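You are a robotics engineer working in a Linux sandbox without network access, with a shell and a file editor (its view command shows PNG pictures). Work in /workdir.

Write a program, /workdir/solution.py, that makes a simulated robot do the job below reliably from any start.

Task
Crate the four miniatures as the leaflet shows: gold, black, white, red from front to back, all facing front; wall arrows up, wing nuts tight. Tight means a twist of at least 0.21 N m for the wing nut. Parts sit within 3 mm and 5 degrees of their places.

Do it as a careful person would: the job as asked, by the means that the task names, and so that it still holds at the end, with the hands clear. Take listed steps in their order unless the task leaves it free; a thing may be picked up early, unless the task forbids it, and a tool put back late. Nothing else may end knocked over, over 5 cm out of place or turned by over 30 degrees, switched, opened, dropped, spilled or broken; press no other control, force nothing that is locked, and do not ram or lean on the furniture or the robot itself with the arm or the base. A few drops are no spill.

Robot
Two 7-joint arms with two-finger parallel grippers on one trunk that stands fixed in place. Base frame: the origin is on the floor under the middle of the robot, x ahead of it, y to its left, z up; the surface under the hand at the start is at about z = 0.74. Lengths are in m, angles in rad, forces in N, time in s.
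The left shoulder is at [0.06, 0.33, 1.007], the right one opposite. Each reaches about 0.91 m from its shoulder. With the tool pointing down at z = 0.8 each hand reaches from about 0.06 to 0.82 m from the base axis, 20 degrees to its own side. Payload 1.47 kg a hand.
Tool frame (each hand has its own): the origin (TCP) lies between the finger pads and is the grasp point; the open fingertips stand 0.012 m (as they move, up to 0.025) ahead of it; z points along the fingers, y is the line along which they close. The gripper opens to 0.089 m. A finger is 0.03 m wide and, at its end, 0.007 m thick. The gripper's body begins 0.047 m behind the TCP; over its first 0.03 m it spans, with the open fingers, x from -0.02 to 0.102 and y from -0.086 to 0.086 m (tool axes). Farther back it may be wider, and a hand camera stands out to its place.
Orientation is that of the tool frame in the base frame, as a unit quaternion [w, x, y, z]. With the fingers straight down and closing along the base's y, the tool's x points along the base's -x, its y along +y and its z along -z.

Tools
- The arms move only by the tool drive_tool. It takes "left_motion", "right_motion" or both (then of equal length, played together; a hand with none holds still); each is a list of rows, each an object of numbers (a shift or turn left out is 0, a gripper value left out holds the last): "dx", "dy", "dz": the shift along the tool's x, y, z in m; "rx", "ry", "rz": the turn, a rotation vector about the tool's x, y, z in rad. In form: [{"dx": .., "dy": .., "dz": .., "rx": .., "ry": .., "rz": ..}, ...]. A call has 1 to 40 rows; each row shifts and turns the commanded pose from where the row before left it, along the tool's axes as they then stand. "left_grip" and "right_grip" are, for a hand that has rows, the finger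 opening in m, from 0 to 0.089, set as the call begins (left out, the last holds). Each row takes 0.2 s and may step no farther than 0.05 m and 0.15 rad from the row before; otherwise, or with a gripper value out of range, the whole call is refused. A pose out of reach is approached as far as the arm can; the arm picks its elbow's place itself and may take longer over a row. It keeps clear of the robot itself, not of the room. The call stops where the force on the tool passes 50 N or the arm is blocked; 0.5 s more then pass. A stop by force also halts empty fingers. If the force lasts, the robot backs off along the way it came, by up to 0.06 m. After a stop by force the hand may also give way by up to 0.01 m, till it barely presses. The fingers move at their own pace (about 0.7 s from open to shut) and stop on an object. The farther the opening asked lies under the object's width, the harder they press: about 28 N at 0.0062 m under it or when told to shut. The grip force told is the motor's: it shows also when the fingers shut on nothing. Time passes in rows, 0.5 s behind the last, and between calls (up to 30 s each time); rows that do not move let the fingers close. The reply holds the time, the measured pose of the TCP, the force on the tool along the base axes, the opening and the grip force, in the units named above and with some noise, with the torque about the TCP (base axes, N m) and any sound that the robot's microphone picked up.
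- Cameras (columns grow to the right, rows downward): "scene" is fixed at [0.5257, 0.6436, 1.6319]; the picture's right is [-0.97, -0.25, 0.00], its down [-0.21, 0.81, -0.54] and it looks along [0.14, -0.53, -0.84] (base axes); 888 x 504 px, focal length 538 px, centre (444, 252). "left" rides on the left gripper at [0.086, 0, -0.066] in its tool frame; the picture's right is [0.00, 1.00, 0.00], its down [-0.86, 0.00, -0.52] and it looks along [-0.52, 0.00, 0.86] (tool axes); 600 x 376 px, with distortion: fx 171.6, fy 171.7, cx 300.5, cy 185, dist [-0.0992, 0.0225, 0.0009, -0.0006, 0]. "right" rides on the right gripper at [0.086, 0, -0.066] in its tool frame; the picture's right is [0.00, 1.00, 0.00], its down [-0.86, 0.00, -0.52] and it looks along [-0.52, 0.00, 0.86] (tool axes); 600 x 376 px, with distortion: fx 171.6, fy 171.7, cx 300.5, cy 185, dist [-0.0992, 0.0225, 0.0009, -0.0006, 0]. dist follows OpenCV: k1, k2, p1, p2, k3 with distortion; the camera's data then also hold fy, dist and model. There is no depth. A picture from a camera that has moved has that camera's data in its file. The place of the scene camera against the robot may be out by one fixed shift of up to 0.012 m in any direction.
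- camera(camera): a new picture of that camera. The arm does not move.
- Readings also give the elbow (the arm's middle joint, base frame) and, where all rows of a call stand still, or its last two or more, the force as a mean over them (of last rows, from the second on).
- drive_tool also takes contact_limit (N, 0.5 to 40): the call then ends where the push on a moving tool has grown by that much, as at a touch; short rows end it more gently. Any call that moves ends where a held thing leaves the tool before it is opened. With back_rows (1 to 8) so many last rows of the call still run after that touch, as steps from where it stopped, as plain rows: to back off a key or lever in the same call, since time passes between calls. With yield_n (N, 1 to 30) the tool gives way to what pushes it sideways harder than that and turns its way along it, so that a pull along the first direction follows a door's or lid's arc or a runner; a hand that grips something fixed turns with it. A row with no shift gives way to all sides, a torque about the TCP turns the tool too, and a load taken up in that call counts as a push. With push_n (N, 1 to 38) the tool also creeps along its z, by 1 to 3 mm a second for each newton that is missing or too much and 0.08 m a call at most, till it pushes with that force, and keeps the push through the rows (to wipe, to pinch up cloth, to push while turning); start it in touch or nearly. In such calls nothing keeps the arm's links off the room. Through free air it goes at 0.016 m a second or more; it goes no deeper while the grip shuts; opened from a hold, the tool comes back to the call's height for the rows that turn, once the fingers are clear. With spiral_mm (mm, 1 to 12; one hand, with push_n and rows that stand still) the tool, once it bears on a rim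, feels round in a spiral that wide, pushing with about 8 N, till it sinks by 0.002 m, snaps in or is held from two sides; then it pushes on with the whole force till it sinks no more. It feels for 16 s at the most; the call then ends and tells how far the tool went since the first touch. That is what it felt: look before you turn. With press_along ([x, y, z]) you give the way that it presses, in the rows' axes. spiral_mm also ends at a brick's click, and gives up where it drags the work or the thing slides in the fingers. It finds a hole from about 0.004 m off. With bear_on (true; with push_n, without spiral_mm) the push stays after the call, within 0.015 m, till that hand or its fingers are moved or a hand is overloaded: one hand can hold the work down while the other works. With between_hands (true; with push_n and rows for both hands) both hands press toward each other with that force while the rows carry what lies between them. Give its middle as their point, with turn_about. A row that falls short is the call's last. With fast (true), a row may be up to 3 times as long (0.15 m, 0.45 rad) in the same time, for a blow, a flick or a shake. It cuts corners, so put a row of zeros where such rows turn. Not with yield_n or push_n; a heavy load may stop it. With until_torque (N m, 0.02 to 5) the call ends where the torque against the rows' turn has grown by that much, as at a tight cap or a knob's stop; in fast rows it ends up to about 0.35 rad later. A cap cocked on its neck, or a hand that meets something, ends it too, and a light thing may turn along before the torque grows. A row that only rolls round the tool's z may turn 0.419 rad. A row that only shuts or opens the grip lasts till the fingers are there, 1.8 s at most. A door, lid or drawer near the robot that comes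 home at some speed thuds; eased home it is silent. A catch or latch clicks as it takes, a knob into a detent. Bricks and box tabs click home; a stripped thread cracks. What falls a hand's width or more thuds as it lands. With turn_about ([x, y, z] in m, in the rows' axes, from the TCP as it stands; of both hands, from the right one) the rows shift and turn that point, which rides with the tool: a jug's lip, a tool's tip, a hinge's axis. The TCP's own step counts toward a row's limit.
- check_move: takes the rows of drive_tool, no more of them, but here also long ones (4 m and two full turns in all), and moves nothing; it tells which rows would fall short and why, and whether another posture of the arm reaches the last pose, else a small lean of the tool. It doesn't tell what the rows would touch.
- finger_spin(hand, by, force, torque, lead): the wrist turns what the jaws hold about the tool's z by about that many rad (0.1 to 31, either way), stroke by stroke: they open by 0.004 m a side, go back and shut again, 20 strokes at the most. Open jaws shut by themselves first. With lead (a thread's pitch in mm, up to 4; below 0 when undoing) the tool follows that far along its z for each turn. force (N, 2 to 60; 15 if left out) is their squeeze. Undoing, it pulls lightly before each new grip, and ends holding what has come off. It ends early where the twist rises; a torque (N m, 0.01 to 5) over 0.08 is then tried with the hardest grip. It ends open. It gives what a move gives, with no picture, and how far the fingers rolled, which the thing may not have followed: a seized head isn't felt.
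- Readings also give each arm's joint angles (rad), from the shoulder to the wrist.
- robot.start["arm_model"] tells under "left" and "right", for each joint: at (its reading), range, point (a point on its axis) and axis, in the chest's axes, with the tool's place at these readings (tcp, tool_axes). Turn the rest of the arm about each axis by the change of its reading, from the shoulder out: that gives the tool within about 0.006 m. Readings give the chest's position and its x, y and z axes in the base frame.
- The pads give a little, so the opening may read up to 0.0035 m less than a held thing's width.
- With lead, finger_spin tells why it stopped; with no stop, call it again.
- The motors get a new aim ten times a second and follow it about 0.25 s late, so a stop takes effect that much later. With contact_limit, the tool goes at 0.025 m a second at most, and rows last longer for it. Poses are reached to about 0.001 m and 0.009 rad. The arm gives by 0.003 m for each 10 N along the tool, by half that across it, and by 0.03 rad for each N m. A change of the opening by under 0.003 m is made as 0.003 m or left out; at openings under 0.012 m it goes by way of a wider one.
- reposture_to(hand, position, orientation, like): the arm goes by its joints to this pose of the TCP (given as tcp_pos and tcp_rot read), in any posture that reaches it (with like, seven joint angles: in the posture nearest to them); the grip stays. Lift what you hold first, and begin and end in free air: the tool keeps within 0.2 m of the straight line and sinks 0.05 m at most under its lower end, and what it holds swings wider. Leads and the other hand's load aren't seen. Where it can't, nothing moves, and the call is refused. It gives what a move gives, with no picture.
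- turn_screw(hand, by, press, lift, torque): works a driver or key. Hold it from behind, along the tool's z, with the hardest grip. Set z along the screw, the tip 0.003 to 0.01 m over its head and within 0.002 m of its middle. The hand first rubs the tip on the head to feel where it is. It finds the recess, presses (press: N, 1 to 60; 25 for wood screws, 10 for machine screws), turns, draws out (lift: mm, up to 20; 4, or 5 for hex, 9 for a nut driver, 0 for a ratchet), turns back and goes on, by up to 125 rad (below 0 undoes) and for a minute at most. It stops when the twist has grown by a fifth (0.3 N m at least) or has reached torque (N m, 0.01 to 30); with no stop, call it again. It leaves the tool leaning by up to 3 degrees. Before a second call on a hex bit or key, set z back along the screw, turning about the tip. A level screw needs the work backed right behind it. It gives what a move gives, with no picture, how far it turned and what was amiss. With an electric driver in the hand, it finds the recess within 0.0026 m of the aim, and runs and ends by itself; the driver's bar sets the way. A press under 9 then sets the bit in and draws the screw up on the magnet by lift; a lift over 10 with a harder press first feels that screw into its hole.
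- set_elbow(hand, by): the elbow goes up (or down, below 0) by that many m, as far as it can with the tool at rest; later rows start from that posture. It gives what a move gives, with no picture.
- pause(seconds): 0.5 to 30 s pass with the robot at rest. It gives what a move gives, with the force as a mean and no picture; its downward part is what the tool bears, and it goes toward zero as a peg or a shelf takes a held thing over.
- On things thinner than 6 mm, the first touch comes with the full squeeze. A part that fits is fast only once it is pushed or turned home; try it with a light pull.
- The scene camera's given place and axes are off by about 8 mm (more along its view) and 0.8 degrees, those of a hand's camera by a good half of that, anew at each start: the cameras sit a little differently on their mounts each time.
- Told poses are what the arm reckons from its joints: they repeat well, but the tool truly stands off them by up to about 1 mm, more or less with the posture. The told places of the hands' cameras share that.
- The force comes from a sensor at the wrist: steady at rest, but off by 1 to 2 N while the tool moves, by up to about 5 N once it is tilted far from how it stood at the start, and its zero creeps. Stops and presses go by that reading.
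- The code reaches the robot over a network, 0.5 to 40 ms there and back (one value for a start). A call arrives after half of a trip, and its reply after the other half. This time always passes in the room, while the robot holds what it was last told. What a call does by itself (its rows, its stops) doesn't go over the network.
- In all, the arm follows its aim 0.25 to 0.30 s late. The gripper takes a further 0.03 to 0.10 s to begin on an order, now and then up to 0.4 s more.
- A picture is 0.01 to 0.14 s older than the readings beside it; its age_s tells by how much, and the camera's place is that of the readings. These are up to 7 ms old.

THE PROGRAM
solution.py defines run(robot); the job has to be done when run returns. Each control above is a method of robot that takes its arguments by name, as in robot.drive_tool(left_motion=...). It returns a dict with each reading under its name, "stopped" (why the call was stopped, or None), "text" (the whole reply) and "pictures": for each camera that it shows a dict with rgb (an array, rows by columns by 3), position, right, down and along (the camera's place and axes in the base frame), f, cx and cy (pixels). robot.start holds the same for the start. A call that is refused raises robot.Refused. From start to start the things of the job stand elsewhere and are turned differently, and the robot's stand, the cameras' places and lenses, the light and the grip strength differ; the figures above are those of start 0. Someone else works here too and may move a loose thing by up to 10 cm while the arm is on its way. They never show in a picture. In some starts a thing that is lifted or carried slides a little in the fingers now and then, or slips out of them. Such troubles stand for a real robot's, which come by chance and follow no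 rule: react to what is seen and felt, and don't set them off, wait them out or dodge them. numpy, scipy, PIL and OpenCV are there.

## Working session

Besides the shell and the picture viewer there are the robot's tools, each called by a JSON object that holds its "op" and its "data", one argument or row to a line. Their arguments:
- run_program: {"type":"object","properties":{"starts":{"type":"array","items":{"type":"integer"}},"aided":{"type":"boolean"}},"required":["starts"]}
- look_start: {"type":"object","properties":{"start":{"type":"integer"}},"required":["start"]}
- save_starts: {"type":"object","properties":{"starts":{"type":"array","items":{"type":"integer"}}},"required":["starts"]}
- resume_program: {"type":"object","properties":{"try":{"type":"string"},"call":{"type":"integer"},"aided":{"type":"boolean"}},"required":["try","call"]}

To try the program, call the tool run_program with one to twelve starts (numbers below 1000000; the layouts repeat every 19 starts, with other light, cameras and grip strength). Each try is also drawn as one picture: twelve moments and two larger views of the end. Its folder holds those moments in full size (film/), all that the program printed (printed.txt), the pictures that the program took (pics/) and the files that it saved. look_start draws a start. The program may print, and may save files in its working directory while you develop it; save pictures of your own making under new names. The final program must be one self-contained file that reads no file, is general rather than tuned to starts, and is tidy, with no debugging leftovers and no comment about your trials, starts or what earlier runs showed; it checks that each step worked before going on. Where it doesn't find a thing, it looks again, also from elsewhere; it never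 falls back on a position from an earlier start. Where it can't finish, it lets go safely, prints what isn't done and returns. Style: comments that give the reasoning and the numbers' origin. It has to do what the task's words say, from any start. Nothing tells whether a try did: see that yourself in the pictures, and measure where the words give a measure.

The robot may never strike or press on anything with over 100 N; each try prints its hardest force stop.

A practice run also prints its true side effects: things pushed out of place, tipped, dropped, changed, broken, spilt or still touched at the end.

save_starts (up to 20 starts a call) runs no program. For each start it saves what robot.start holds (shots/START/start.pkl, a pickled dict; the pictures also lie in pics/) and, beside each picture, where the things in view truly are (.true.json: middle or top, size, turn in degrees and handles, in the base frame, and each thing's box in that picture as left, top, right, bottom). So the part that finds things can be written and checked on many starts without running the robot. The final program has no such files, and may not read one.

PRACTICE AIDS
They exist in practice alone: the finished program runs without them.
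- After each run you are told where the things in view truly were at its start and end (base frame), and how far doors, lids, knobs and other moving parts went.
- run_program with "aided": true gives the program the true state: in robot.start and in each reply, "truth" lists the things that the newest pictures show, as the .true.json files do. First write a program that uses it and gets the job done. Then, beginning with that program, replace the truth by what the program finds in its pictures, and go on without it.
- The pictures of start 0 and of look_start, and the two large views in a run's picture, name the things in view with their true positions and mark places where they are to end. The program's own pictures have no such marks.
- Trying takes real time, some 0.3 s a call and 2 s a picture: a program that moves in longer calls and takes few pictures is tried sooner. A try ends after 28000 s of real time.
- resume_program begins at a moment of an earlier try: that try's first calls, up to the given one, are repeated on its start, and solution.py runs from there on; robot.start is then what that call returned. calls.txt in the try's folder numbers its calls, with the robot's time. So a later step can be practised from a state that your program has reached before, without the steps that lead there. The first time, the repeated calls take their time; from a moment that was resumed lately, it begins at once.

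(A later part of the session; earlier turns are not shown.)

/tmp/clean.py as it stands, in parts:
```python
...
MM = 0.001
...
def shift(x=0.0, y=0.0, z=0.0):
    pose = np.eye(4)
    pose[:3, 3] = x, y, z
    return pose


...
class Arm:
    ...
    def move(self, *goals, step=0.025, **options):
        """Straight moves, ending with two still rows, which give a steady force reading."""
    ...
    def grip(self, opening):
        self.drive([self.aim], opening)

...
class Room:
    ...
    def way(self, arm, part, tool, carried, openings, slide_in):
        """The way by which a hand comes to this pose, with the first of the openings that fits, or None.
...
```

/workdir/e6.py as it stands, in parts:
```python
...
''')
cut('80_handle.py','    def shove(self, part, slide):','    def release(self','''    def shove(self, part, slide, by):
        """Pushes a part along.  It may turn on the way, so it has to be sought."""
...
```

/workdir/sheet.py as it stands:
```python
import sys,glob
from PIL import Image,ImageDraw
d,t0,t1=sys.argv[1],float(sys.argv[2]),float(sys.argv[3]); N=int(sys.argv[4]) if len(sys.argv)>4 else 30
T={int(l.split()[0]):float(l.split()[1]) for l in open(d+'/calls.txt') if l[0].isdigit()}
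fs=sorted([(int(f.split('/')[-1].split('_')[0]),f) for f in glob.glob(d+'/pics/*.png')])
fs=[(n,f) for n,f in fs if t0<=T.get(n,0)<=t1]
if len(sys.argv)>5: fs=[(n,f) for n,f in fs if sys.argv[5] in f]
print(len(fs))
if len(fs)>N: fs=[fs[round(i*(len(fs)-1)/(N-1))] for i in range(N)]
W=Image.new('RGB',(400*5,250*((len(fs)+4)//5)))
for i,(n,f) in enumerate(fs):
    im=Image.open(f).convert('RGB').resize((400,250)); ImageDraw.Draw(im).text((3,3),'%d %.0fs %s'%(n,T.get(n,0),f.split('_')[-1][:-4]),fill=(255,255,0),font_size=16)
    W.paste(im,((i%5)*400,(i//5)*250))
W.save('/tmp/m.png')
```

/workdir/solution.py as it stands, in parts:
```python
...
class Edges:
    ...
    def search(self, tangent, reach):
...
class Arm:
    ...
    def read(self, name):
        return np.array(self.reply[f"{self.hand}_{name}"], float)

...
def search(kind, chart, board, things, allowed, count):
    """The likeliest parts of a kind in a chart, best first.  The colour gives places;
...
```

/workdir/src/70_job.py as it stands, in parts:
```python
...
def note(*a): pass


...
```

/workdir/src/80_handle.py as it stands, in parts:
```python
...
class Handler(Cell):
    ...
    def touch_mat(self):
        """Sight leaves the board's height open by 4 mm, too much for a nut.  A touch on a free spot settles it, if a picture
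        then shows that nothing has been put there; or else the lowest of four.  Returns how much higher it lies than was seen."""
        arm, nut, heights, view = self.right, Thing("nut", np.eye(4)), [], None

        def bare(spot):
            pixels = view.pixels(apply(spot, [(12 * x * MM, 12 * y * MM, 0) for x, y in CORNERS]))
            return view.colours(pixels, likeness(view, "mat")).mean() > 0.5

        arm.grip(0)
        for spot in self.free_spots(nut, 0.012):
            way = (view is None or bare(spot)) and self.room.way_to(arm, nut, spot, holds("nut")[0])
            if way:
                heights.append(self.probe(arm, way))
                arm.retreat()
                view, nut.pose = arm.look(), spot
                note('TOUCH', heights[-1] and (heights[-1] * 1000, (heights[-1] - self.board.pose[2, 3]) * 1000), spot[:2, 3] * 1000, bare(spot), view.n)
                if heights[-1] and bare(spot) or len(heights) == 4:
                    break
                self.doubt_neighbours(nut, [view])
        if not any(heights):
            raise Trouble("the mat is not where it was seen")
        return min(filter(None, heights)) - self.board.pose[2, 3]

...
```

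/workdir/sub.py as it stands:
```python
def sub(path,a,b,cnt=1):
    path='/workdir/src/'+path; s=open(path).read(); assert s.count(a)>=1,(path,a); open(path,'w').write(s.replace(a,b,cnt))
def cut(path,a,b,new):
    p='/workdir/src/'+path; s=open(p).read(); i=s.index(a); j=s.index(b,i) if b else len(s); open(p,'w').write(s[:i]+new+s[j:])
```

View /tmp/m.png

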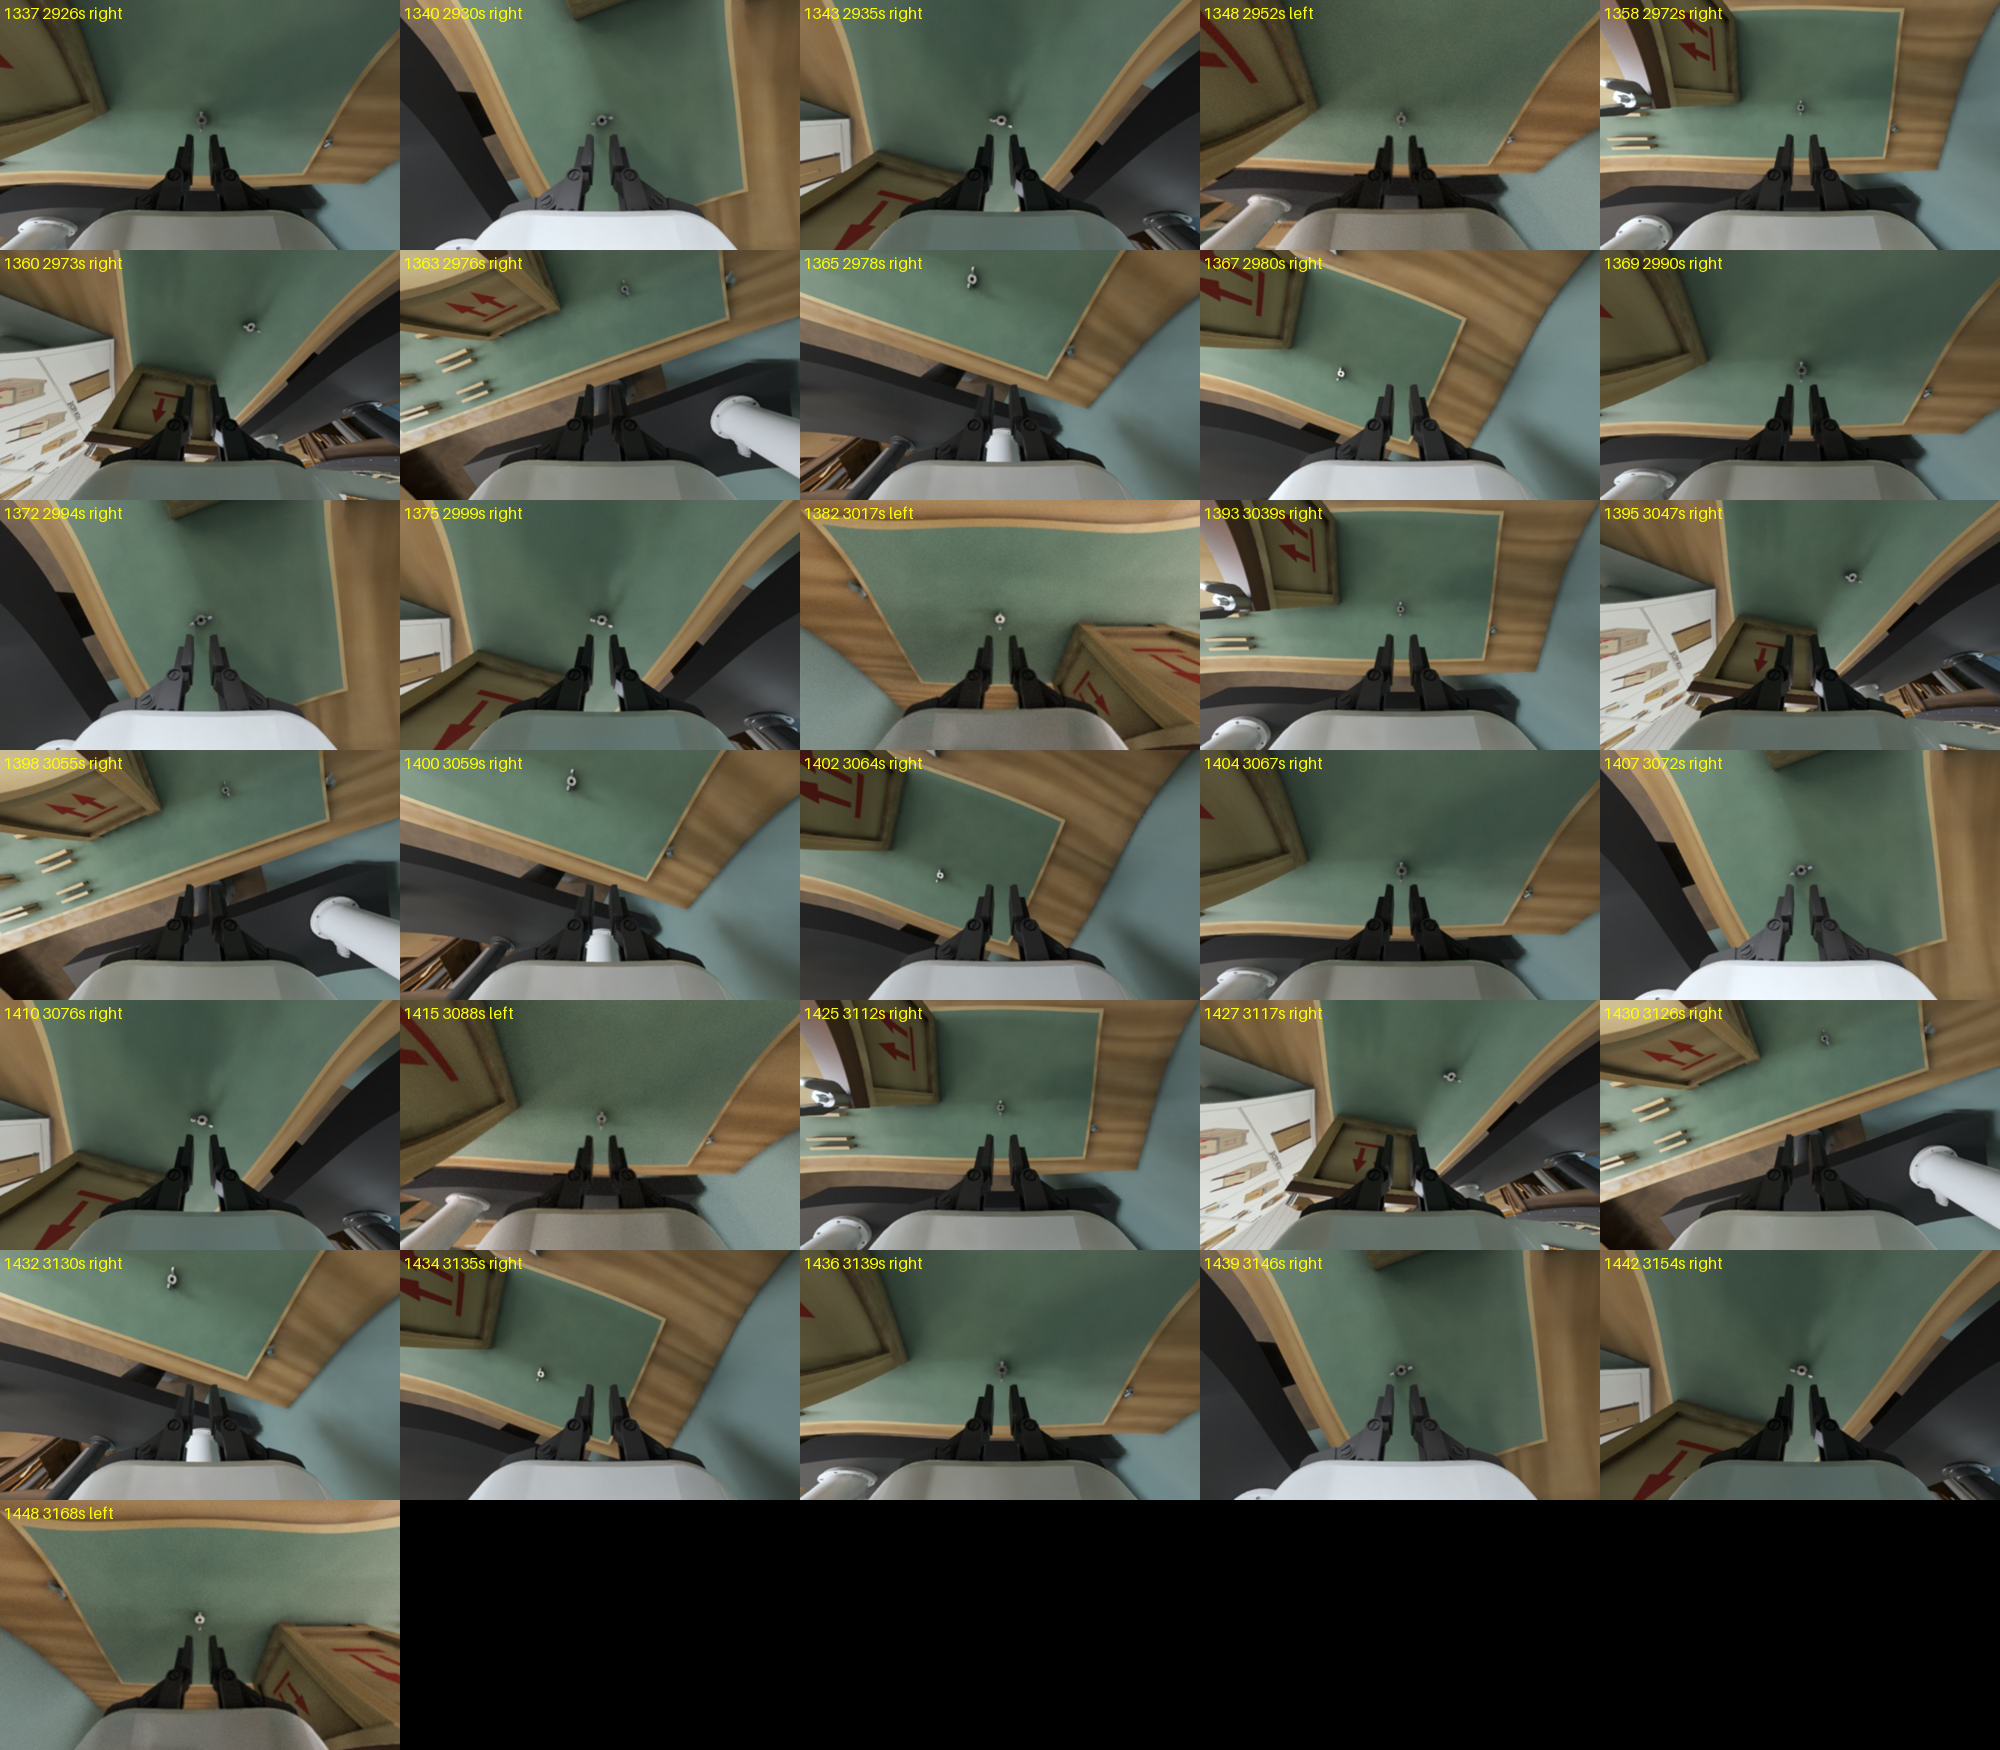

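```bash
cd /workdir && grep -n -B2 -A14 "^def gripping" solution.py; grep -n "gripping(" solution.py; grep -n -A8 "def opening" solution.py;  cat runs/056_start165/pics/1348_left.json | head -c 900; echo; grep -h " shut " runs/04[3-9]*/log.txt | awk '{for(i=1;i<=NF;i++) if($i=="shut") print $(i+1)}' | awk '$1<4.2' | sort -n | uniq -c | tr '\n' ';'
```

```text
2076-
2077-
2078:def gripping(arm, part):
2079-    """Whether the shut jaws stand as wide as the part."""
2080-    hold = part.move.hold
2081-    return max(hold.width - hold.give, EMPTY) < arm.opening < hold.width + 0.002
2082-
2083-
2084-def between_pads(pose, hold):
2085-    """A part's pose on the tool as the pads allow it: centred and in line with them, but slid and swung at will."""
2086-    return nudge(as_six(pose @ hold.pose) * (1, 0, 1, 0, 1, 0)) @ inverse(hold.pose)
2087-
2088-
2089-class Handler(Cell):
2090-    """Takes parts up and sets them down."""
2091-
2092-    def watch(self, worker, way, point):
2078:def gripping(arm, part):
2137:        if not gripping(arm, arm.held):
2237:            if gripping(arm, part):
698:    def opening(self):
699-        return float(self.read("grip_width"))
700-
701-    def arrive(self, reply, goal):
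702-        """Takes in a move's reply.  True if nothing stopped it."""
703-        self.reply = self.other.reply = reply
704-        distance, angle = gap(goal, self.pose)
705-        arrived = not reply["stopped"] and distance < 6 * MM and angle < 3 * DEG
706-        # Rows count from the last commanded pose, but after a stop from where the tool is.
{"position": [0.5241, -0.1338, 0.9085], "right": [0.0284, -0.9996, -0.0022], "down": [-0.8558, -0.0254, 0.5167], "along": [-0.5166, -0.0128, -0.8561], "f": 171.6, "cx": 300.5, "cy": 185.0, "fy": 171.7, "dist": [-0.0992, 0.0225, 0.0009, -0.0006, 0], "model": "radial", "age_s": 0.038}
     13 0.0;     27 2.7;     44 2.8;     46 2.9;      3 3.0;      2 3.1;     13 3.2;      1 3.3;
```

```bash
cd /workdir && python - <<'E'
import glob,re
for f in sorted(glob.glob('runs/04[0-9]*/log.txt')):
    L=open(f).read().splitlines()
    for i,l in enumerate(L):
        if 'TROUBLE the nut is not' in l:
            prev=[x for x in L[max(0,i-4):i] if re.search('shut|down|confirm',x)]
            mv=next((x for x in L[i::-1] if re.search('MOVE|ASIDE|TIP',x)),'')
            print(f[5:18],mv[15:60],'|',' | '.join(re.sub(r'\s+',' ',x[15:])[:60] for x in prev[-2:]))
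E
grep -n "NUT_BODY\b" solution.py | head; grep -n -B1 -A12 "^def nut_shape" solution.py; grep -n "^EMPTY" solution.py
```

```text
040_start118/  TIP 90 right [ 453.97 -309.93  754.85] [ 1.8 |  confirm 0.55 173 [ -0.31 0.28 0.48 -0.23 -0.93 -314.17] vie
040_start120/  MOVE nut None right cost 0.0 lean 0 open 0.0 | 
040_start121/  TIP 90 right [ 519.76 -259.63  754.64] [-0.3 |  confirm 0.64 168 [ -0.08 -0.04 -0.29 -2.08 -13.84 -314.19] 
041_start121/  | 
042_start117/  | 
043_start133/  TIP 90 right [ 496.5  -316.79  754.76] [-0.1 |  confirm 0.71 169 [ 0.14 0.21 -0.08 3.95 -22.24 314.09] view
047_start146/  ASIDE nut True 0 right cost 0.0 from [ 393.6 | 
047_start147/  TIP 90 right [ 508.9  -250.83  754.65] [-0.3 |  confirm 0.66 166 [ -0.03 -0.08 0.1 1.8 9.64 -314.17] views 
047_start149/  ASIDE nut False 90 right cost 21.9 from [ 48 |  confirm 0.48 172 [-1.33 0.05 -0.54 0.68 -0.24 0.05] views 1 |  down [-0.53 0.02 -7.68 -1.48 1.34 1.95] [ 1. -0.2 -0.2] Non
049_start155/  ASIDE nut False 90 right cost 22.0 from [ 41 |  confirm 0.34 168 [-0.49 -0.28 0.41 -0.38 -3.65 0.03] views 
200:NUT_BODY = 8.0
255:    return Shape([rod(0, 0, 6.8, (0, NUT_BODY))] + wings, ring(0, 0, NUT_BODY, 3.2) + ring(0, 0, 0, 3.2, -1),
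995:        (x, y, _), body = apply(pose, [(0, 0, 9 * MM), (0, 0, NUT_BODY / 2 * MM)])
1348:    "nut": (2.5, (NUT_BODY + 2, NUT_BODY + 3.5), (0,)),
251-
252:def nut_shape():
253-    wing = [(5.5, 1), (14.5, 7), (16, 16), (14.5, 18), (10, 18), (5, 8)]
254-    wings = [slab([(x * side, z) for x, z in wing], (-1.25, 1.25)) for side in SIDES]
255-    return Shape([rod(0, 0, 6.8, (0, NUT_BODY))] + wings, ring(0, 0, NUT_BODY, 3.2) + ring(0, 0, 0, 3.2, -1),
256-                 spacing=1.5)
257-
258-
259-# The board's frame lies in the middle of its green mat; the racks are pairs of cleats on it.
260-MAT, BOARD_RIM, BOARD_THICK = (156.7, 422.0), 8.0, 9.0
261-RACK_X, FRAME_RACK_Y, WALL_RACK_Y = (-120.0, -40.0, 40.0, 120.0), 185.0, 350.0
262-RACK_DEPTH = {"miniature": 13.0, "wall": 19.0}
263-
264-
561:EMPTY = 0.0012      # jaws that stand closer than this hold nothing
```

```bash
cd /workdir && python sheet.py runs/056_start165 400 1330 45 left
```

```text
41
```

View /tmp/m.png

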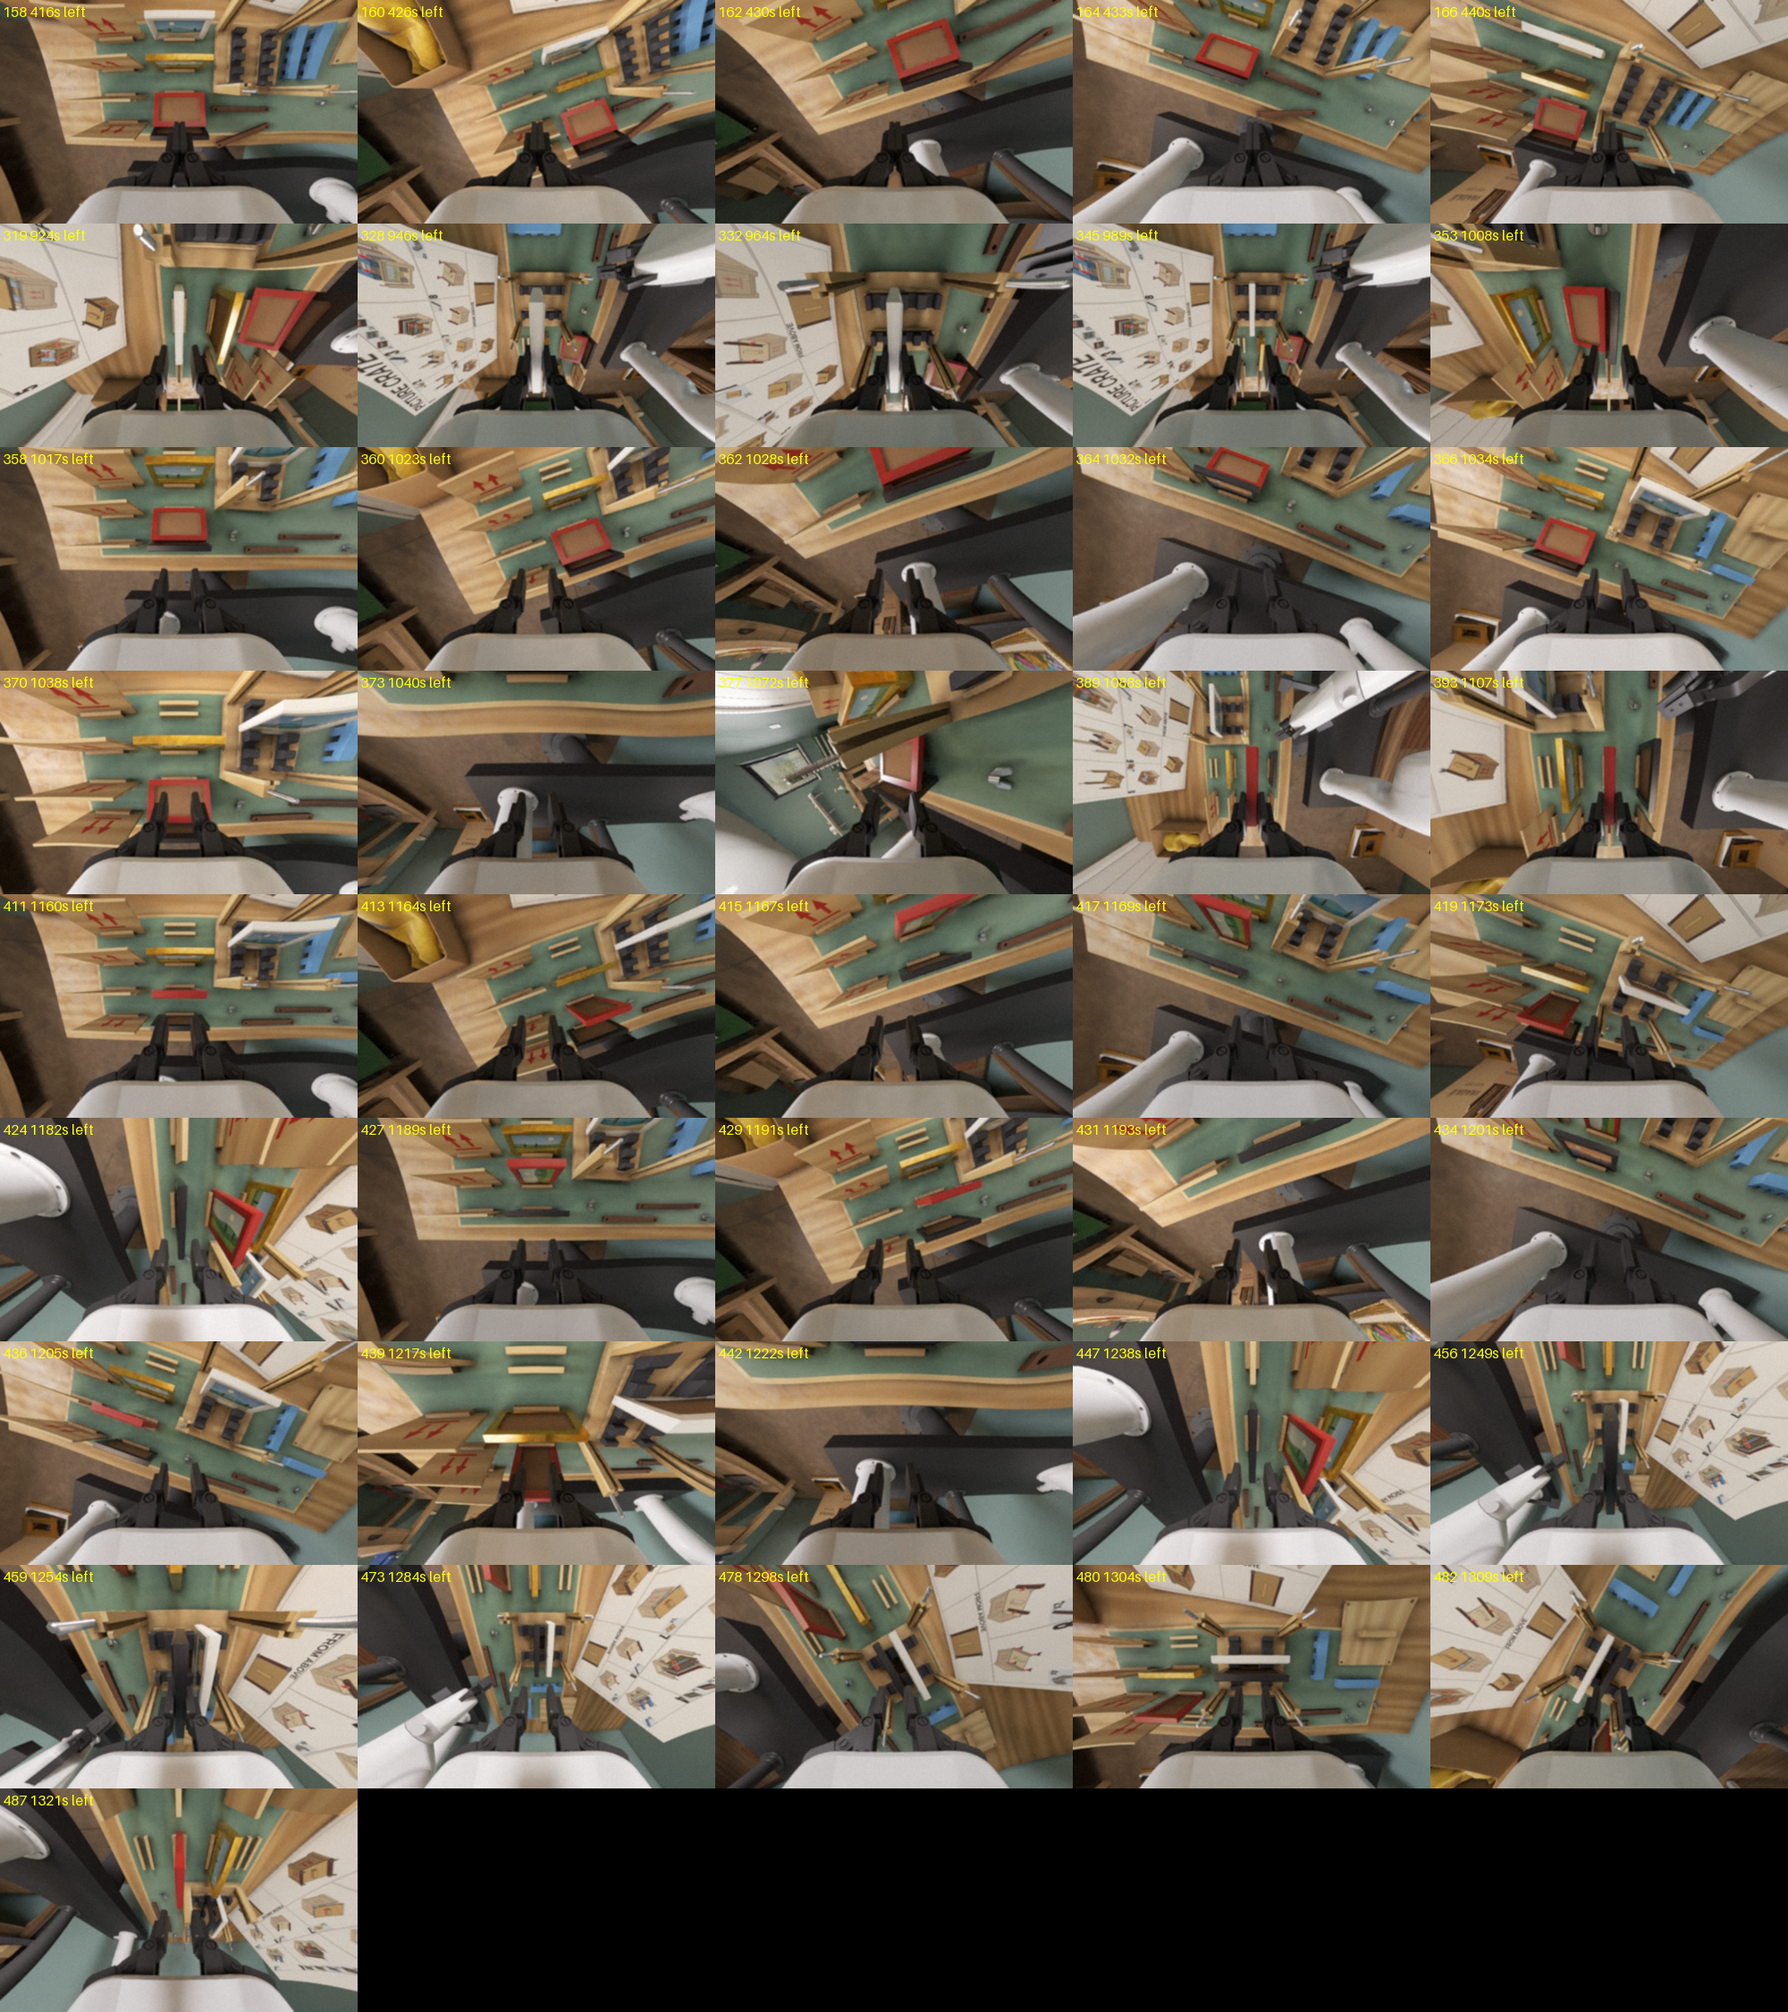

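```bash
cd /workdir && python - <<'E'
from sub import *
sub('80_handle.py','''            arm.grip(0)
            note('   shut %.1f' % (arm.opening * 1000), arm.read('contact_force'), arm.read('gripper_force'))
''','''            arm.grip(0)
            if part.kind == "nut" and arm.opening > 2 * move.hold.width:
                # The tips clear the nut's body by only 2 mm; if they have caught that, they shut again higher up.
                arm.grip(way.opening)
                arm.move(shift(z=2 * MM) @ arm.aim)
                arm.grip(0)
            note('   shut %.1f' % (arm.opening * 1000), arm.read('contact_force'), arm.read('gripper_force'))
''')
E
python clean.py; python - <<'E'
import tokenize
for t in tokenize.generate_tokens(open('/workdir/solution.py').readline):
    if t.type==tokenize.COMMENT and any(ch.isdigit() for ch in t.string): print(t.start[0],t.string[2:])
    if t.type==tokenize.STRING and t.string.startswith('"""') and any(ch.isdigit() for ch in t.string) and t.start[0]>1: print(t.start[0],' '.join(t.string[3:-3].split()))
E
```

```text
attrs never read set()
2827 lines, longest 150
163 At least how far each point lies outside (below 0: inside), up to far.
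220 A back with five teeth whose tips are chamfered by 2 mm toward the slots. It is of foam, and in a grip it narrows to the jaws' opening over its whole length.
290 How far the fingertips stand ahead of the TCP: they swing on 55 mm links, which gives the stated 12 mm when open and 25 mm when nearly shut.
357 At least how far the nearest of the points lies outside it, up to 0.05 m.
456 A mark may lie a little sunk in its face, so it is tested 10 mm nearer to the eye.
485 The step over 2 px, as a share of the brightness there: shade then counts like light.
494 Grain and wood figure give shares of about 0.02, true edges 0.05 to 0.5.
511 Moves the free things until the targets' edges lie on the pictures' colour steps. free maps each thing that may move to how far it is expected to (three shifts and three turns in its own frame; 0 holds one still). A packed target that isn't free rides on the crate. things may hide edges. reaches are the search widths (px) of the rounds. Returns for each target the share of its shown edge points that found a step, and their number.
584 the third joint stays at 0, which keeps the elbow upright
585 the elbow is straight at 0.4 rad, and stiff to steer near it
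615 Balls (middle, radius) that cover the links; the elbow's and the wrist's motors stand out by 0.12 m.
648 A straight wrist (0 rad) would make its neighbours spin.
662 The place told with a picture is the finer one; the plain readings lie up to 0.8 mm off it.
763 Brings the tool to a pose as exactly as it goes: the joints settle in steps of about 1 mm, but are read finely. Returns the shift of the aim that this took.
863 How far each cell's colour is from its surroundings (0 to 1), and where it is shown. The board's rim and the wood's grain run along the chart's axes, so a median along one of them keeps these and loses only small things. Shade counts little.
903 The green mat with wood round it, somewhere ahead of the trunk where both arms can work. Red over green sets the mat off from wood by 0.4, and green over both others from grey by 0.3; a colour cast is far smaller.
912 Parts cover about half of the mat, so the board scores 0.3 to 0.5.
926 At 119 a nut leans forward on both wing tips and on the upper rim of its body.
945 Lying flat, a nut rocks on its round body, mostly till a wing touches at 18 degrees.
975 A rack's play allows 4.5 degrees.  A narrow part's roll is measured within 10, and may be 20 over the board's edge.
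991 A fit leaves a part up to 1 mm in or over the board; this lays it level on it. A nut's body lies on the board or on the bench; if it has rocked onto a wing, level jaws still take it.
1013 With one side on the bench, 9 mm lower, it is rolled by about 20 degrees.
1031 True parts score 0.25 to 0.8, patches of like colour under 0.2.
1050 The score for each shift by up to 12 mm.
1077 A nut shows about 150 edge points to each camera, and covers about 100 mm2 of odd colour.
1141 How well the pictures bear out that a miniature is this way round. Each landscape has a sun 63 mm up, which outshines the sky round it by 0.12 to 0.6. The back is plain, where sky and hills differ in hue by over 0.15.
1157 How well the pictures bear out that a wall is this way up. On both faces the arrows stand on a red bar 35 mm over the lower edge; the same spot under the upper edge is bare, and less red by about 0.3.
1196 A picture of lines in which each bit of a pixel stands for one of 16 directions.
1225 Planes that meet at under 9 degrees leave the depth open.
1297 The pose of a part that lies in any way within 0.25 m of a point, or None. Each stray edge is taken for one of its own, the part is turned about that edge, and the best matches are fitted along with the guesses.
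1311 Gaps between other things can have the right outline, but show the mat; a painted hill covers under 0.4.
1340 its underside, and the places along it; best first.  Tips stay 1.5 mm or more over what it rests on.
1350 Set on its edge and tipped by this many degrees, a long part falls onto its next side: that is about 10 more
1372 foam gives by about 9 mm
1380 Leaning, the hand comes within 25 mm of the crate's side.
1386 On its side or upside down, a long part is taken by its top, 7 to 9 mm deep.
1401 One finger slants down past the edge of a lying plate, by this reach, and raises that edge about the opposite one until the plate lies along its pad, sliding deeper as it goes. A stage is at most 42 mm long: one row.
1447 The bench, the wall on its right, the shelves (from 1.45 m) and the leaflet. That stands anywhere behind the board and leans back by more than 30 degrees, so a wedge along the board is kept free.
1481 Joint angles for a tool pose with the links clear and the other arm parked, or None. Folded back farther than 1.2 rad at the shoulder, the robot refuses to swing.
1488 How many grasps have failed within about 20 mm and 15 degrees of a pose.
1492 The way by which a hand comes to this pose, with the first of the openings that fits, or None. carried is the part's pose on the tool on the way back, if it is to come along. The hand comes straight down, or slides in along itself for the last 40 mm.
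1533 Under 12 mm the fingers would go by way of a wider opening.
1578 How a lying nut can be tipped onto its base, or None. One finger goes edge first between the wings and pushes the body 11.5 mm up: well over its middle, so that it tips before it slides, and over it once it stands.
1587 The finger is 7 mm thick; opened by 30 mm, the other one stays clear of the wings.
1599 3 mm up, it clears what it lies on.  It may leave the leaflet's wedge, but not enter it.
1604 The tips go 1.5 mm over the bench, the mat or a rack's cleats; best with the finger's flat in front.
1609 They come down 4 mm short of where they meet it, with 2.5 mm of their height at least.
1730 which truly stands up to 1 mm off its readings.
1737 nuts score 0.25 to 0.7, marks on the bench under 0.2
1812 A chart of the bench, or of 0.25 m of it round a point; what is known on it, and where something can lie.
1867 The mounts are up to 20 mm off. Crate and board bring them close; only then are the fingers, which lie so near that they shift by many pixels, found where the model has them.
1871 Colour places the crate only within 20 mm.  A true fit finds over 0.65 of its edges, a false one under 0.5.
1969 From 0.15 m a pixel is 1 mm, which a nut needs.
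1983 Measures the crate anew. A true fit finds 0.65 to 0.85 of its edges, a false one under 0.6.
2061 What lies round a part may have been moved too. A part in its place shows 0.55 to 0.8 of its edges, the bare place under 0.4.
2074 Aims (mm) for a part that catches on the rim of its seat; the errors of sight stay under 1.5 mm.
2165 Sight leaves the board's height open by 4 mm, too much for a nut. A touch on a free spot settles it, if a picture then shows that nothing has been put there; or else the lowest of four. Returns how much higher it lies than was seen.
2188 Measures a part anew where it lies. False if it isn't there: true fits find 0.42 to 0.9 of its edges, false ones under 0.3.
2205 Brings the open fingers round a part, from 40 mm away. False if something stops them.
2224 Comes down to 60 mm over a part, for a last look in case someone has moved it.
2238 The tips clear the nut's body by only 2 mm; if they have caught that, they shut again higher up.
2305 Lowers the tool by feel to a pose and a little beyond. Returns how far above the pose it ended. A stop takes effect 0.25 s late, so the rows are short wherever a touch is likely.
2318 It binds in its guides: give way to that, at the arm's 0.15 mm for each newton and a little more.
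2408 It weighs 12 N, for which the arm gives by 4 mm.
2421 Open by 19 mm, the fingers make a fork that clears the nut's body by 3 mm a side and meets the wings
2422 after 0.55 rad.  The fingertips go in at 4 mm over the batten, and back over the wings at 29 mm.
2424 A stroke runs this far to each side of the middle of the wrist's range, which leaves 1.1 rad for tightening.
2426 Torques in N m: a nut runs at 0.03; the task asks 0.21, and the reading is good to about 0.03.
2432 The upright tool over a nut's stud; at roll 0 the wrist is in the middle of its range.
2441 A third of a turn under a light push (1 mm of the arm's give is 3 N) makes the thread take.
2466 The elbow has drifted.  The swing that sets it upright dips by about 12 mm on its way.
2498 Open jaws would be prised apart, so they shut on the nut's body, and the wings come to bear on the pads. The torque is read at rest after each small step; it rises by 5 N m a rad at the most.
2506 Across the shut pads the wings stand 0.3 rad behind.
2572 A sure hold counts for more than a move saved: scoops that cost over 6 are steep, or get hardly 10 mm under the plate.
2593 Pushes a lying part that no hand can get at to where one can, three times at the most. It is kept on the board, or else 30 mm inside the bench's edges. False if there is no such place or no way to it.
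2605 The more room it gets the better, up to 20 mm; then the shorter the way.
2636 60 mm over the stud and 15 mm farther out leave room for the approach.
2661 The gripper's body is 52 mm wide to each side, and a nut may have to be taken from any side.
2682 The task allows 3 mm and 5 degrees; a measurement is good to about 0.7 mm and 1 degree.
2687 Nothing guides a miniature or a blue comb across the crate. Returns how far it should be slid, or 0 if it is within half the tolerance, or too far out to be in its slots.
2707 A batten that has swung lets a fingertip meet the lid first; 8 mm short it is on both studs, and drops home.
2716 they lie flat on their seats, and the fingers come within 2 mm of them
```

```bash
cd /workdir && cp solution.py bak/solution_2243.py && mkdir -p bak/src_057 && cp src/[1-9]*.py bak/src_057/ && md5sum solution.py && df -h /workdir | tail -1
```

```text
d2ea0887e9802c76123b4fb0c6f16f52  solution.py
/dev/vda        252G   15G   67G  19% /
```

{"op": "run_program", "data": {
  "starts": [167,168,169,170,171,172]
}}

```text
start 167: the program ran to its end; ended at 2173 s after 1166 calls; force stops 0; side effects: none; picture: runs/057_start167/film.png
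truly, at the start (base frame, m): gold framed miniature middle [0.567, 0.27, 0.794], turned -90.0 degrees; crate wall middle [0.647, 0.435, 0.805], turned -90.0 degrees; black framed miniature middle [0.407, 0.27, 0.794], turned -90.0 degrees; crate wall middle [0.567, 0.435, 0.805], turned -90.0 degrees; white framed miniature middle [0.647, 0.27, 0.794], turned -90.0 degrees; crate wall middle [0.487, 0.435, 0.805], turned -90.0 degrees; red framed miniature middle [0.487, 0.27, 0.794], turned -90.0 degrees; crate wall middle [0.407, 0.435, 0.805], turned -90.0 degrees; black foam comb middle [0.442, -0.05, 0.762], turned -90.0 degrees; blue foam comb middle [0.656, -0.059, 0.761], turned -93.0 degrees; lid batten middle [0.471, 0.097, 0.755], turned 179.0 degrees; black foam comb middle [0.331, -0.143, 0.753], turned 8.0 degrees; blue foam comb middle [0.607, -0.108, 0.761], turned -90.0 degrees; lid batten middle [0.397, 0.085, 0.755], turned 0.0 degrees; crate lid middle [0.637, -0.244, 0.763], turned 16.0 degrees; wing nut middle [0.441, -0.199, 0.756], turned -151.0 degrees
truly, at the end (base frame, m): crate wall middle [0.586, 0.164, 0.827], turned 180.0 degrees; crate wall middle [0.586, 0.011, 0.827], turned 180.0 degrees; lid batten middle [0.586, 0.008, 0.895], turned 90.0 degrees; lid batten middle [0.587, 0.167, 0.895], turned 90.0 degrees; crate lid middle [0.587, 0.088, 0.897], turned 90.0 degrees; wing nut middle [0.667, 0.168, 0.91], turned -127.0 degrees; wing nut middle [0.505, 0.007, 0.91], turned -128.0 degrees; wing nut middle [0.666, 0.007, 0.91], turned -129.0 degrees; wing nut middle [0.506, 0.168, 0.91], turned -129.0 degrees; crating job board middle [0.527, 0.085, 0.754], turned -90.0 degrees; crate base middle [0.586, 0.088, 0.831],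 turned -90.0 degrees
The crate is packed and shut.

start 168: the program ran to its end; ended at 2239 s after 1139 calls; force stops 0; side effects: none; picture: runs/057_start168/film.png
truly, at the start (base frame, m): gold framed miniature middle [0.617, 0.27, 0.794], turned -90.0 degrees; crate wall middle [0.697, 0.435, 0.805], turned -90.0 degrees; black framed miniature middle [0.457, 0.27, 0.794], turned -90.0 degrees; crate wall middle [0.617, 0.435, 0.805], turned -90.0 degrees; white framed miniature middle [0.697, 0.27, 0.794], turned -90.0 degrees; crate wall middle [0.537, 0.435, 0.805], turned -90.0 degrees; red framed miniature middle [0.537, 0.27, 0.794], turned -90.0 degrees; crate wall middle [0.457, 0.435, 0.805], turned -90.0 degrees; black foam comb middle [0.492, -0.05, 0.762], turned -90.0 degrees; blue foam comb middle [0.682, -0.044, 0.761], turned -97.0 degrees; lid batten middle [0.499, 0.085, 0.755], turned 0.0 degrees; black foam comb middle [0.492, -0.108, 0.762], turned -90.0 degrees; blue foam comb middle [0.657, -0.108, 0.761], turned -90.0 degrees; lid batten middle [0.447, 0.085, 0.755], turned 0.0 degrees; crate lid middle [0.604, -0.26, 0.763], turned 175.0 degrees; wing nut middle [0.477, -0.17, 0.758], turned 0.0 degrees
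truly, at the end (base frame, m): crate wall middle [0.636, 0.161, 0.827], turned -180.0 degrees; crate wall middle [0.637, 0.008, 0.827], turned -180.0 degrees; crate wall middle [0.56, 0.084, 0.827], turned -90.0 degrees; lid batten middle [0.636, 0.005, 0.895], turned -90.0 degrees; lid batten middle [0.636, 0.166, 0.895], turned -90.0 degrees; crate lid middle [0.636, 0.085, 0.897], turned -90.0 degrees; wing nut middle [0.557, 0.004, 0.91], turned 56.0 degrees; wing nut middle [0.717, 0.165, 0.91], turned -35.0 degrees; wing nut middle [0.718, 0.004, 0.91], turned -129.0 degrees; wing nut middle [0.556, 0.165, 0.91], turned 54.0 degrees
Trying again: the black comb is not where it should be.
The crate is packed and shut.

start 169: the program ran to its end; ended at 2173 s after 1168 calls; force stops 0; side effects: none; picture: runs/057_start169/film.png
truly, at the start (base frame, m): gold framed miniature middle [0.567, 0.22, 0.794], turned -90.0 degrees; crate wall middle [0.647, 0.385, 0.805], turned -90.0 degrees; black framed miniature middle [0.407, 0.22, 0.794], turned -90.0 degrees; crate wall middle [0.567, 0.385, 0.805], turned -90.0 degrees; white framed miniature middle [0.647, 0.22, 0.794], turned -90.0 degrees; crate wall middle [0.487, 0.385, 0.805], turned -90.0 degrees; red framed miniature middle [0.487, 0.22, 0.794], turned -90.0 degrees; crate wall middle [0.407, 0.385, 0.805], turned -90.0 degrees; black foam comb middle [0.442, -0.1, 0.762], turned -90.0 degrees; blue foam comb middle [0.607, -0.1, 0.761], turned -90.0 degrees; lid batten middle [0.449, 0.035, 0.755], turned 0.0 degrees; black foam comb middle [0.356, -0.262, 0.761], turned -21.0 degrees; blue foam comb middle [0.562, -0.197, 0.761], turned -54.0 degrees; lid batten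 middle [0.397, 0.035, 0.755], turned 0.0 degrees; crate lid middle [0.581, -0.411, 0.762], turned 113.0 degrees; wing nut middle [0.427, -0.22, 0.758], turned 0.0 degrees
truly, at the end (base frame, m): crate wall middle [0.58, 0.112, 0.827], turned -179.0 degrees; crate wall middle [0.584, -0.041, 0.827], turned -179.0 degrees; crate wall middle [0.506, 0.034, 0.827], turned -89.0 degrees; lid batten middle [0.584, -0.044, 0.895], turned 91.0 degrees; lid batten middle [0.581, 0.116, 0.895], turned 91.0 degrees; crate lid middle [0.583, 0.036, 0.897], turned 91.0 degrees; wing nut middle [0.661, 0.117, 0.91], turned -36.0 degrees; wing nut middle [0.503, -0.046, 0.91], turned -128.0 degrees; wing nut middle [0.664, -0.044, 0.91], turned 52.0 degrees; wing nut middle [0.5, 0.115, 0.91], turned 54.0 degrees
Trying again: the miniature has left the fingers.
The crate is packed and shut.

start 170: the program ran to its end; ended at 2334 s after 1256 calls; force stops 0; side effects: none; picture: runs/057_start170/film.png
truly, at the start (base frame, m): gold framed miniature middle [0.617, 0.27, 0.794], turned -90.0 degrees; crate wall middle [0.697, 0.435, 0.805], turned -90.0 degrees; black framed miniature middle [0.457, 0.27, 0.794], turned -90.0 degrees; crate wall middle [0.617, 0.435, 0.805], turned -90.0 degrees; white framed miniature middle [0.697, 0.27, 0.794], turned -90.0 degrees; crate wall middle [0.537, 0.435, 0.805], turned -90.0 degrees; red framed miniature middle [0.537, 0.27, 0.794], turned -90.0 degrees; crate wall middle [0.457, 0.435, 0.805], turned -90.0 degrees; black foam comb middle [0.492, -0.05, 0.762], turned -90.0 degrees; blue foam comb middle [0.657, -0.05, 0.761], turned -90.0 degrees; lid batten middle [0.499, 0.085, 0.755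], turned 0.0 degrees; black foam comb middle [0.492, -0.108, 0.762], turned -90.0 degrees; blue foam comb middle [0.692, -0.118, 0.761], turned -91.0 degrees; lid batten middle [0.403, 0.165, 0.753], turned -170.0 degrees; crate lid middle [0.711, -0.309, 0.763], turned -110.0 degrees; wing nut middle [0.478, -0.203, 0.755], turned 69.0 degrees
truly, at the end (base frame, m): crate wall middle [0.636, 0.162, 0.827], turned 180.0 degrees; crate wall middle [0.635, 0.009, 0.827], turned -180.0 degrees; crate wall middle [0.56, 0.086, 0.827], turned -90.0 degrees; lid batten middle [0.636, 0.166, 0.895], turned -90.0 degrees; lid batten middle [0.636, 0.005, 0.895], turned 90.0 degrees; crate lid middle [0.636, 0.086, 0.897], turned -90.0 degrees; wing nut middle [0.717, 0.166, 0.91], turned 52.0 degrees; wing nut middle [0.716, 0.005, 0.91], turned -126.0 degrees; wing nut middle [0.556, 0.166, 0.91], turned -41.0 degrees; wing nut middle [0.555, 0.005, 0.91], turned 56.0 degrees
The crate is packed and shut.

start 171: the program ran to its end; ended at 2299 s after 1186 calls; force stops 0; side effects: none; picture: runs/057_start171/film.png
truly, at the start (base frame, m): gold framed miniature middle [0.617, 0.22, 0.794], turned -90.0 degrees; crate wall middle [0.697, 0.385, 0.805], turned -90.0 degrees; black framed miniature middle [0.457, 0.22, 0.794], turned -90.0 degrees; crate wall middle [0.617, 0.385, 0.805], turned -90.0 degrees; white framed miniature middle [0.697, 0.22, 0.794], turned -90.0 degrees; crate wall middle [0.537, 0.385, 0.805], turned -90.0 degrees; red framed miniature middle [0.537, 0.22, 0.794], turned -90.0 degrees; crate wall middle [0.457, 0.385, 0.805], turned -90.0 degrees; black foam comb middle [0.492, -0.1, 0.762], turned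 -90.0 degrees; blue foam comb middle [0.657, -0.1, 0.761], turned -90.0 degrees; lid batten middle [0.499, 0.035, 0.755], turned 0.0 degrees; black foam comb middle [0.428, -0.275, 0.762], turned -7.0 degrees; blue foam comb middle [0.657, -0.158, 0.761], turned -90.0 degrees; lid batten middle [0.408, 0.026, 0.754], turned 14.0 degrees; crate lid middle [0.656, -0.368, 0.763], turned 90.0 degrees; wing nut middle [0.599, -0.244, 0.756], turned 169.0 degrees
truly, at the end (base frame, m): crate wall middle [0.632, 0.11, 0.827], turned -180.0 degrees; crate wall middle [0.633, -0.043, 0.827], turned -180.0 degrees; crate wall middle [0.557, 0.032, 0.827], turned -90.0 degrees; lid batten middle [0.633, 0.113, 0.895], turned 90.0 degrees; lid batten middle [0.634, -0.046, 0.895], turned -90.0 degrees; crate lid middle [0.634, 0.034, 0.897], turned 90.0 degrees; wing nut middle [0.552, 0.113, 0.91], turned 51.0 degrees; wing nut middle [0.714, -0.047, 0.91], turned -128.0 degrees; wing nut middle [0.553, -0.048, 0.91], turned 51.0 degrees; wing nut middle [0.713, 0.114, 0.91], turned 143.0 degrees
The crate is packed and shut.

start 172: the program ran to its end; ended at 2420 s after 1289 calls; force stops 0; side effects: none; picture: runs/057_start172/film.png
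truly, at the start (base frame, m): gold framed miniature middle [0.567, 0.27, 0.794], turned -90.0 degrees; crate wall middle [0.647, 0.435, 0.805], turned -90.0 degrees; black framed miniature middle [0.407, 0.27, 0.794], turned -90.0 degrees; crate wall middle [0.567, 0.435, 0.805], turned -90.0 degrees; white framed miniature middle [0.647, 0.27, 0.794], turned -90.0 degrees; crate wall middle [0.487, 0.435, 0.805], turned -90.0 degrees; red framed miniature middle [0.487, 0.27, 0.794], turned -90.0 degrees; crate wall middle [0.407, 0.435, 0.805], turned -90.0 degrees; black foam comb middle [0.442, -0.05, 0.762], turned -90.0 degrees; blue foam comb middle [0.607, -0.05, 0.761], turned -90.0 degrees; lid batten middle [0.449, 0.085, 0.755], turned 0.0 degrees; black foam comb middle [0.344, -0.225, 0.753], turned -1.0 degrees; blue foam comb middle [0.607, -0.108, 0.761], turned -90.0 degrees; lid batten middle [0.397, 0.085, 0.755], turned 0.0 degrees; crate lid middle [0.656, -0.276, 0.763], turned -94.0 degrees; wing nut middle [0.512, -0.158, 0.756], turned 74.0 degrees
truly, at the end (base frame, m): crate wall middle [0.586, 0.163, 0.827], turned -180.0 degrees; crate wall middle [0.586, 0.01, 0.827], turned -180.0 degrees; crate wall middle [0.51, 0.086, 0.827], turned -90.0 degrees; lid batten middle [0.585, 0.167, 0.895], turned 90.0 degrees; lid batten middle [0.587, 0.007, 0.895], turned -90.0 degrees; crate lid middle [0.587, 0.087, 0.897], turned -90.0 degrees; wing nut middle [0.505, 0.005, 0.91], turned 57.0 degrees; wing nut middle [0.666, 0.167, 0.91], turned 59.0 degrees; wing nut middle [0.505, 0.166, 0.91], turned 53.0 degrees; wing nut middle [0.666, 0.006, 0.91], turned -36.0 degrees; crating job board middle [0.527, 0.085, 0.754], turned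 -90.0 degrees; crate base middle [0.586, 0.086, 0.831], turned -90.0 degrees
Trying again: the black comb has left the fingers.
The crate is packed and shut.
```

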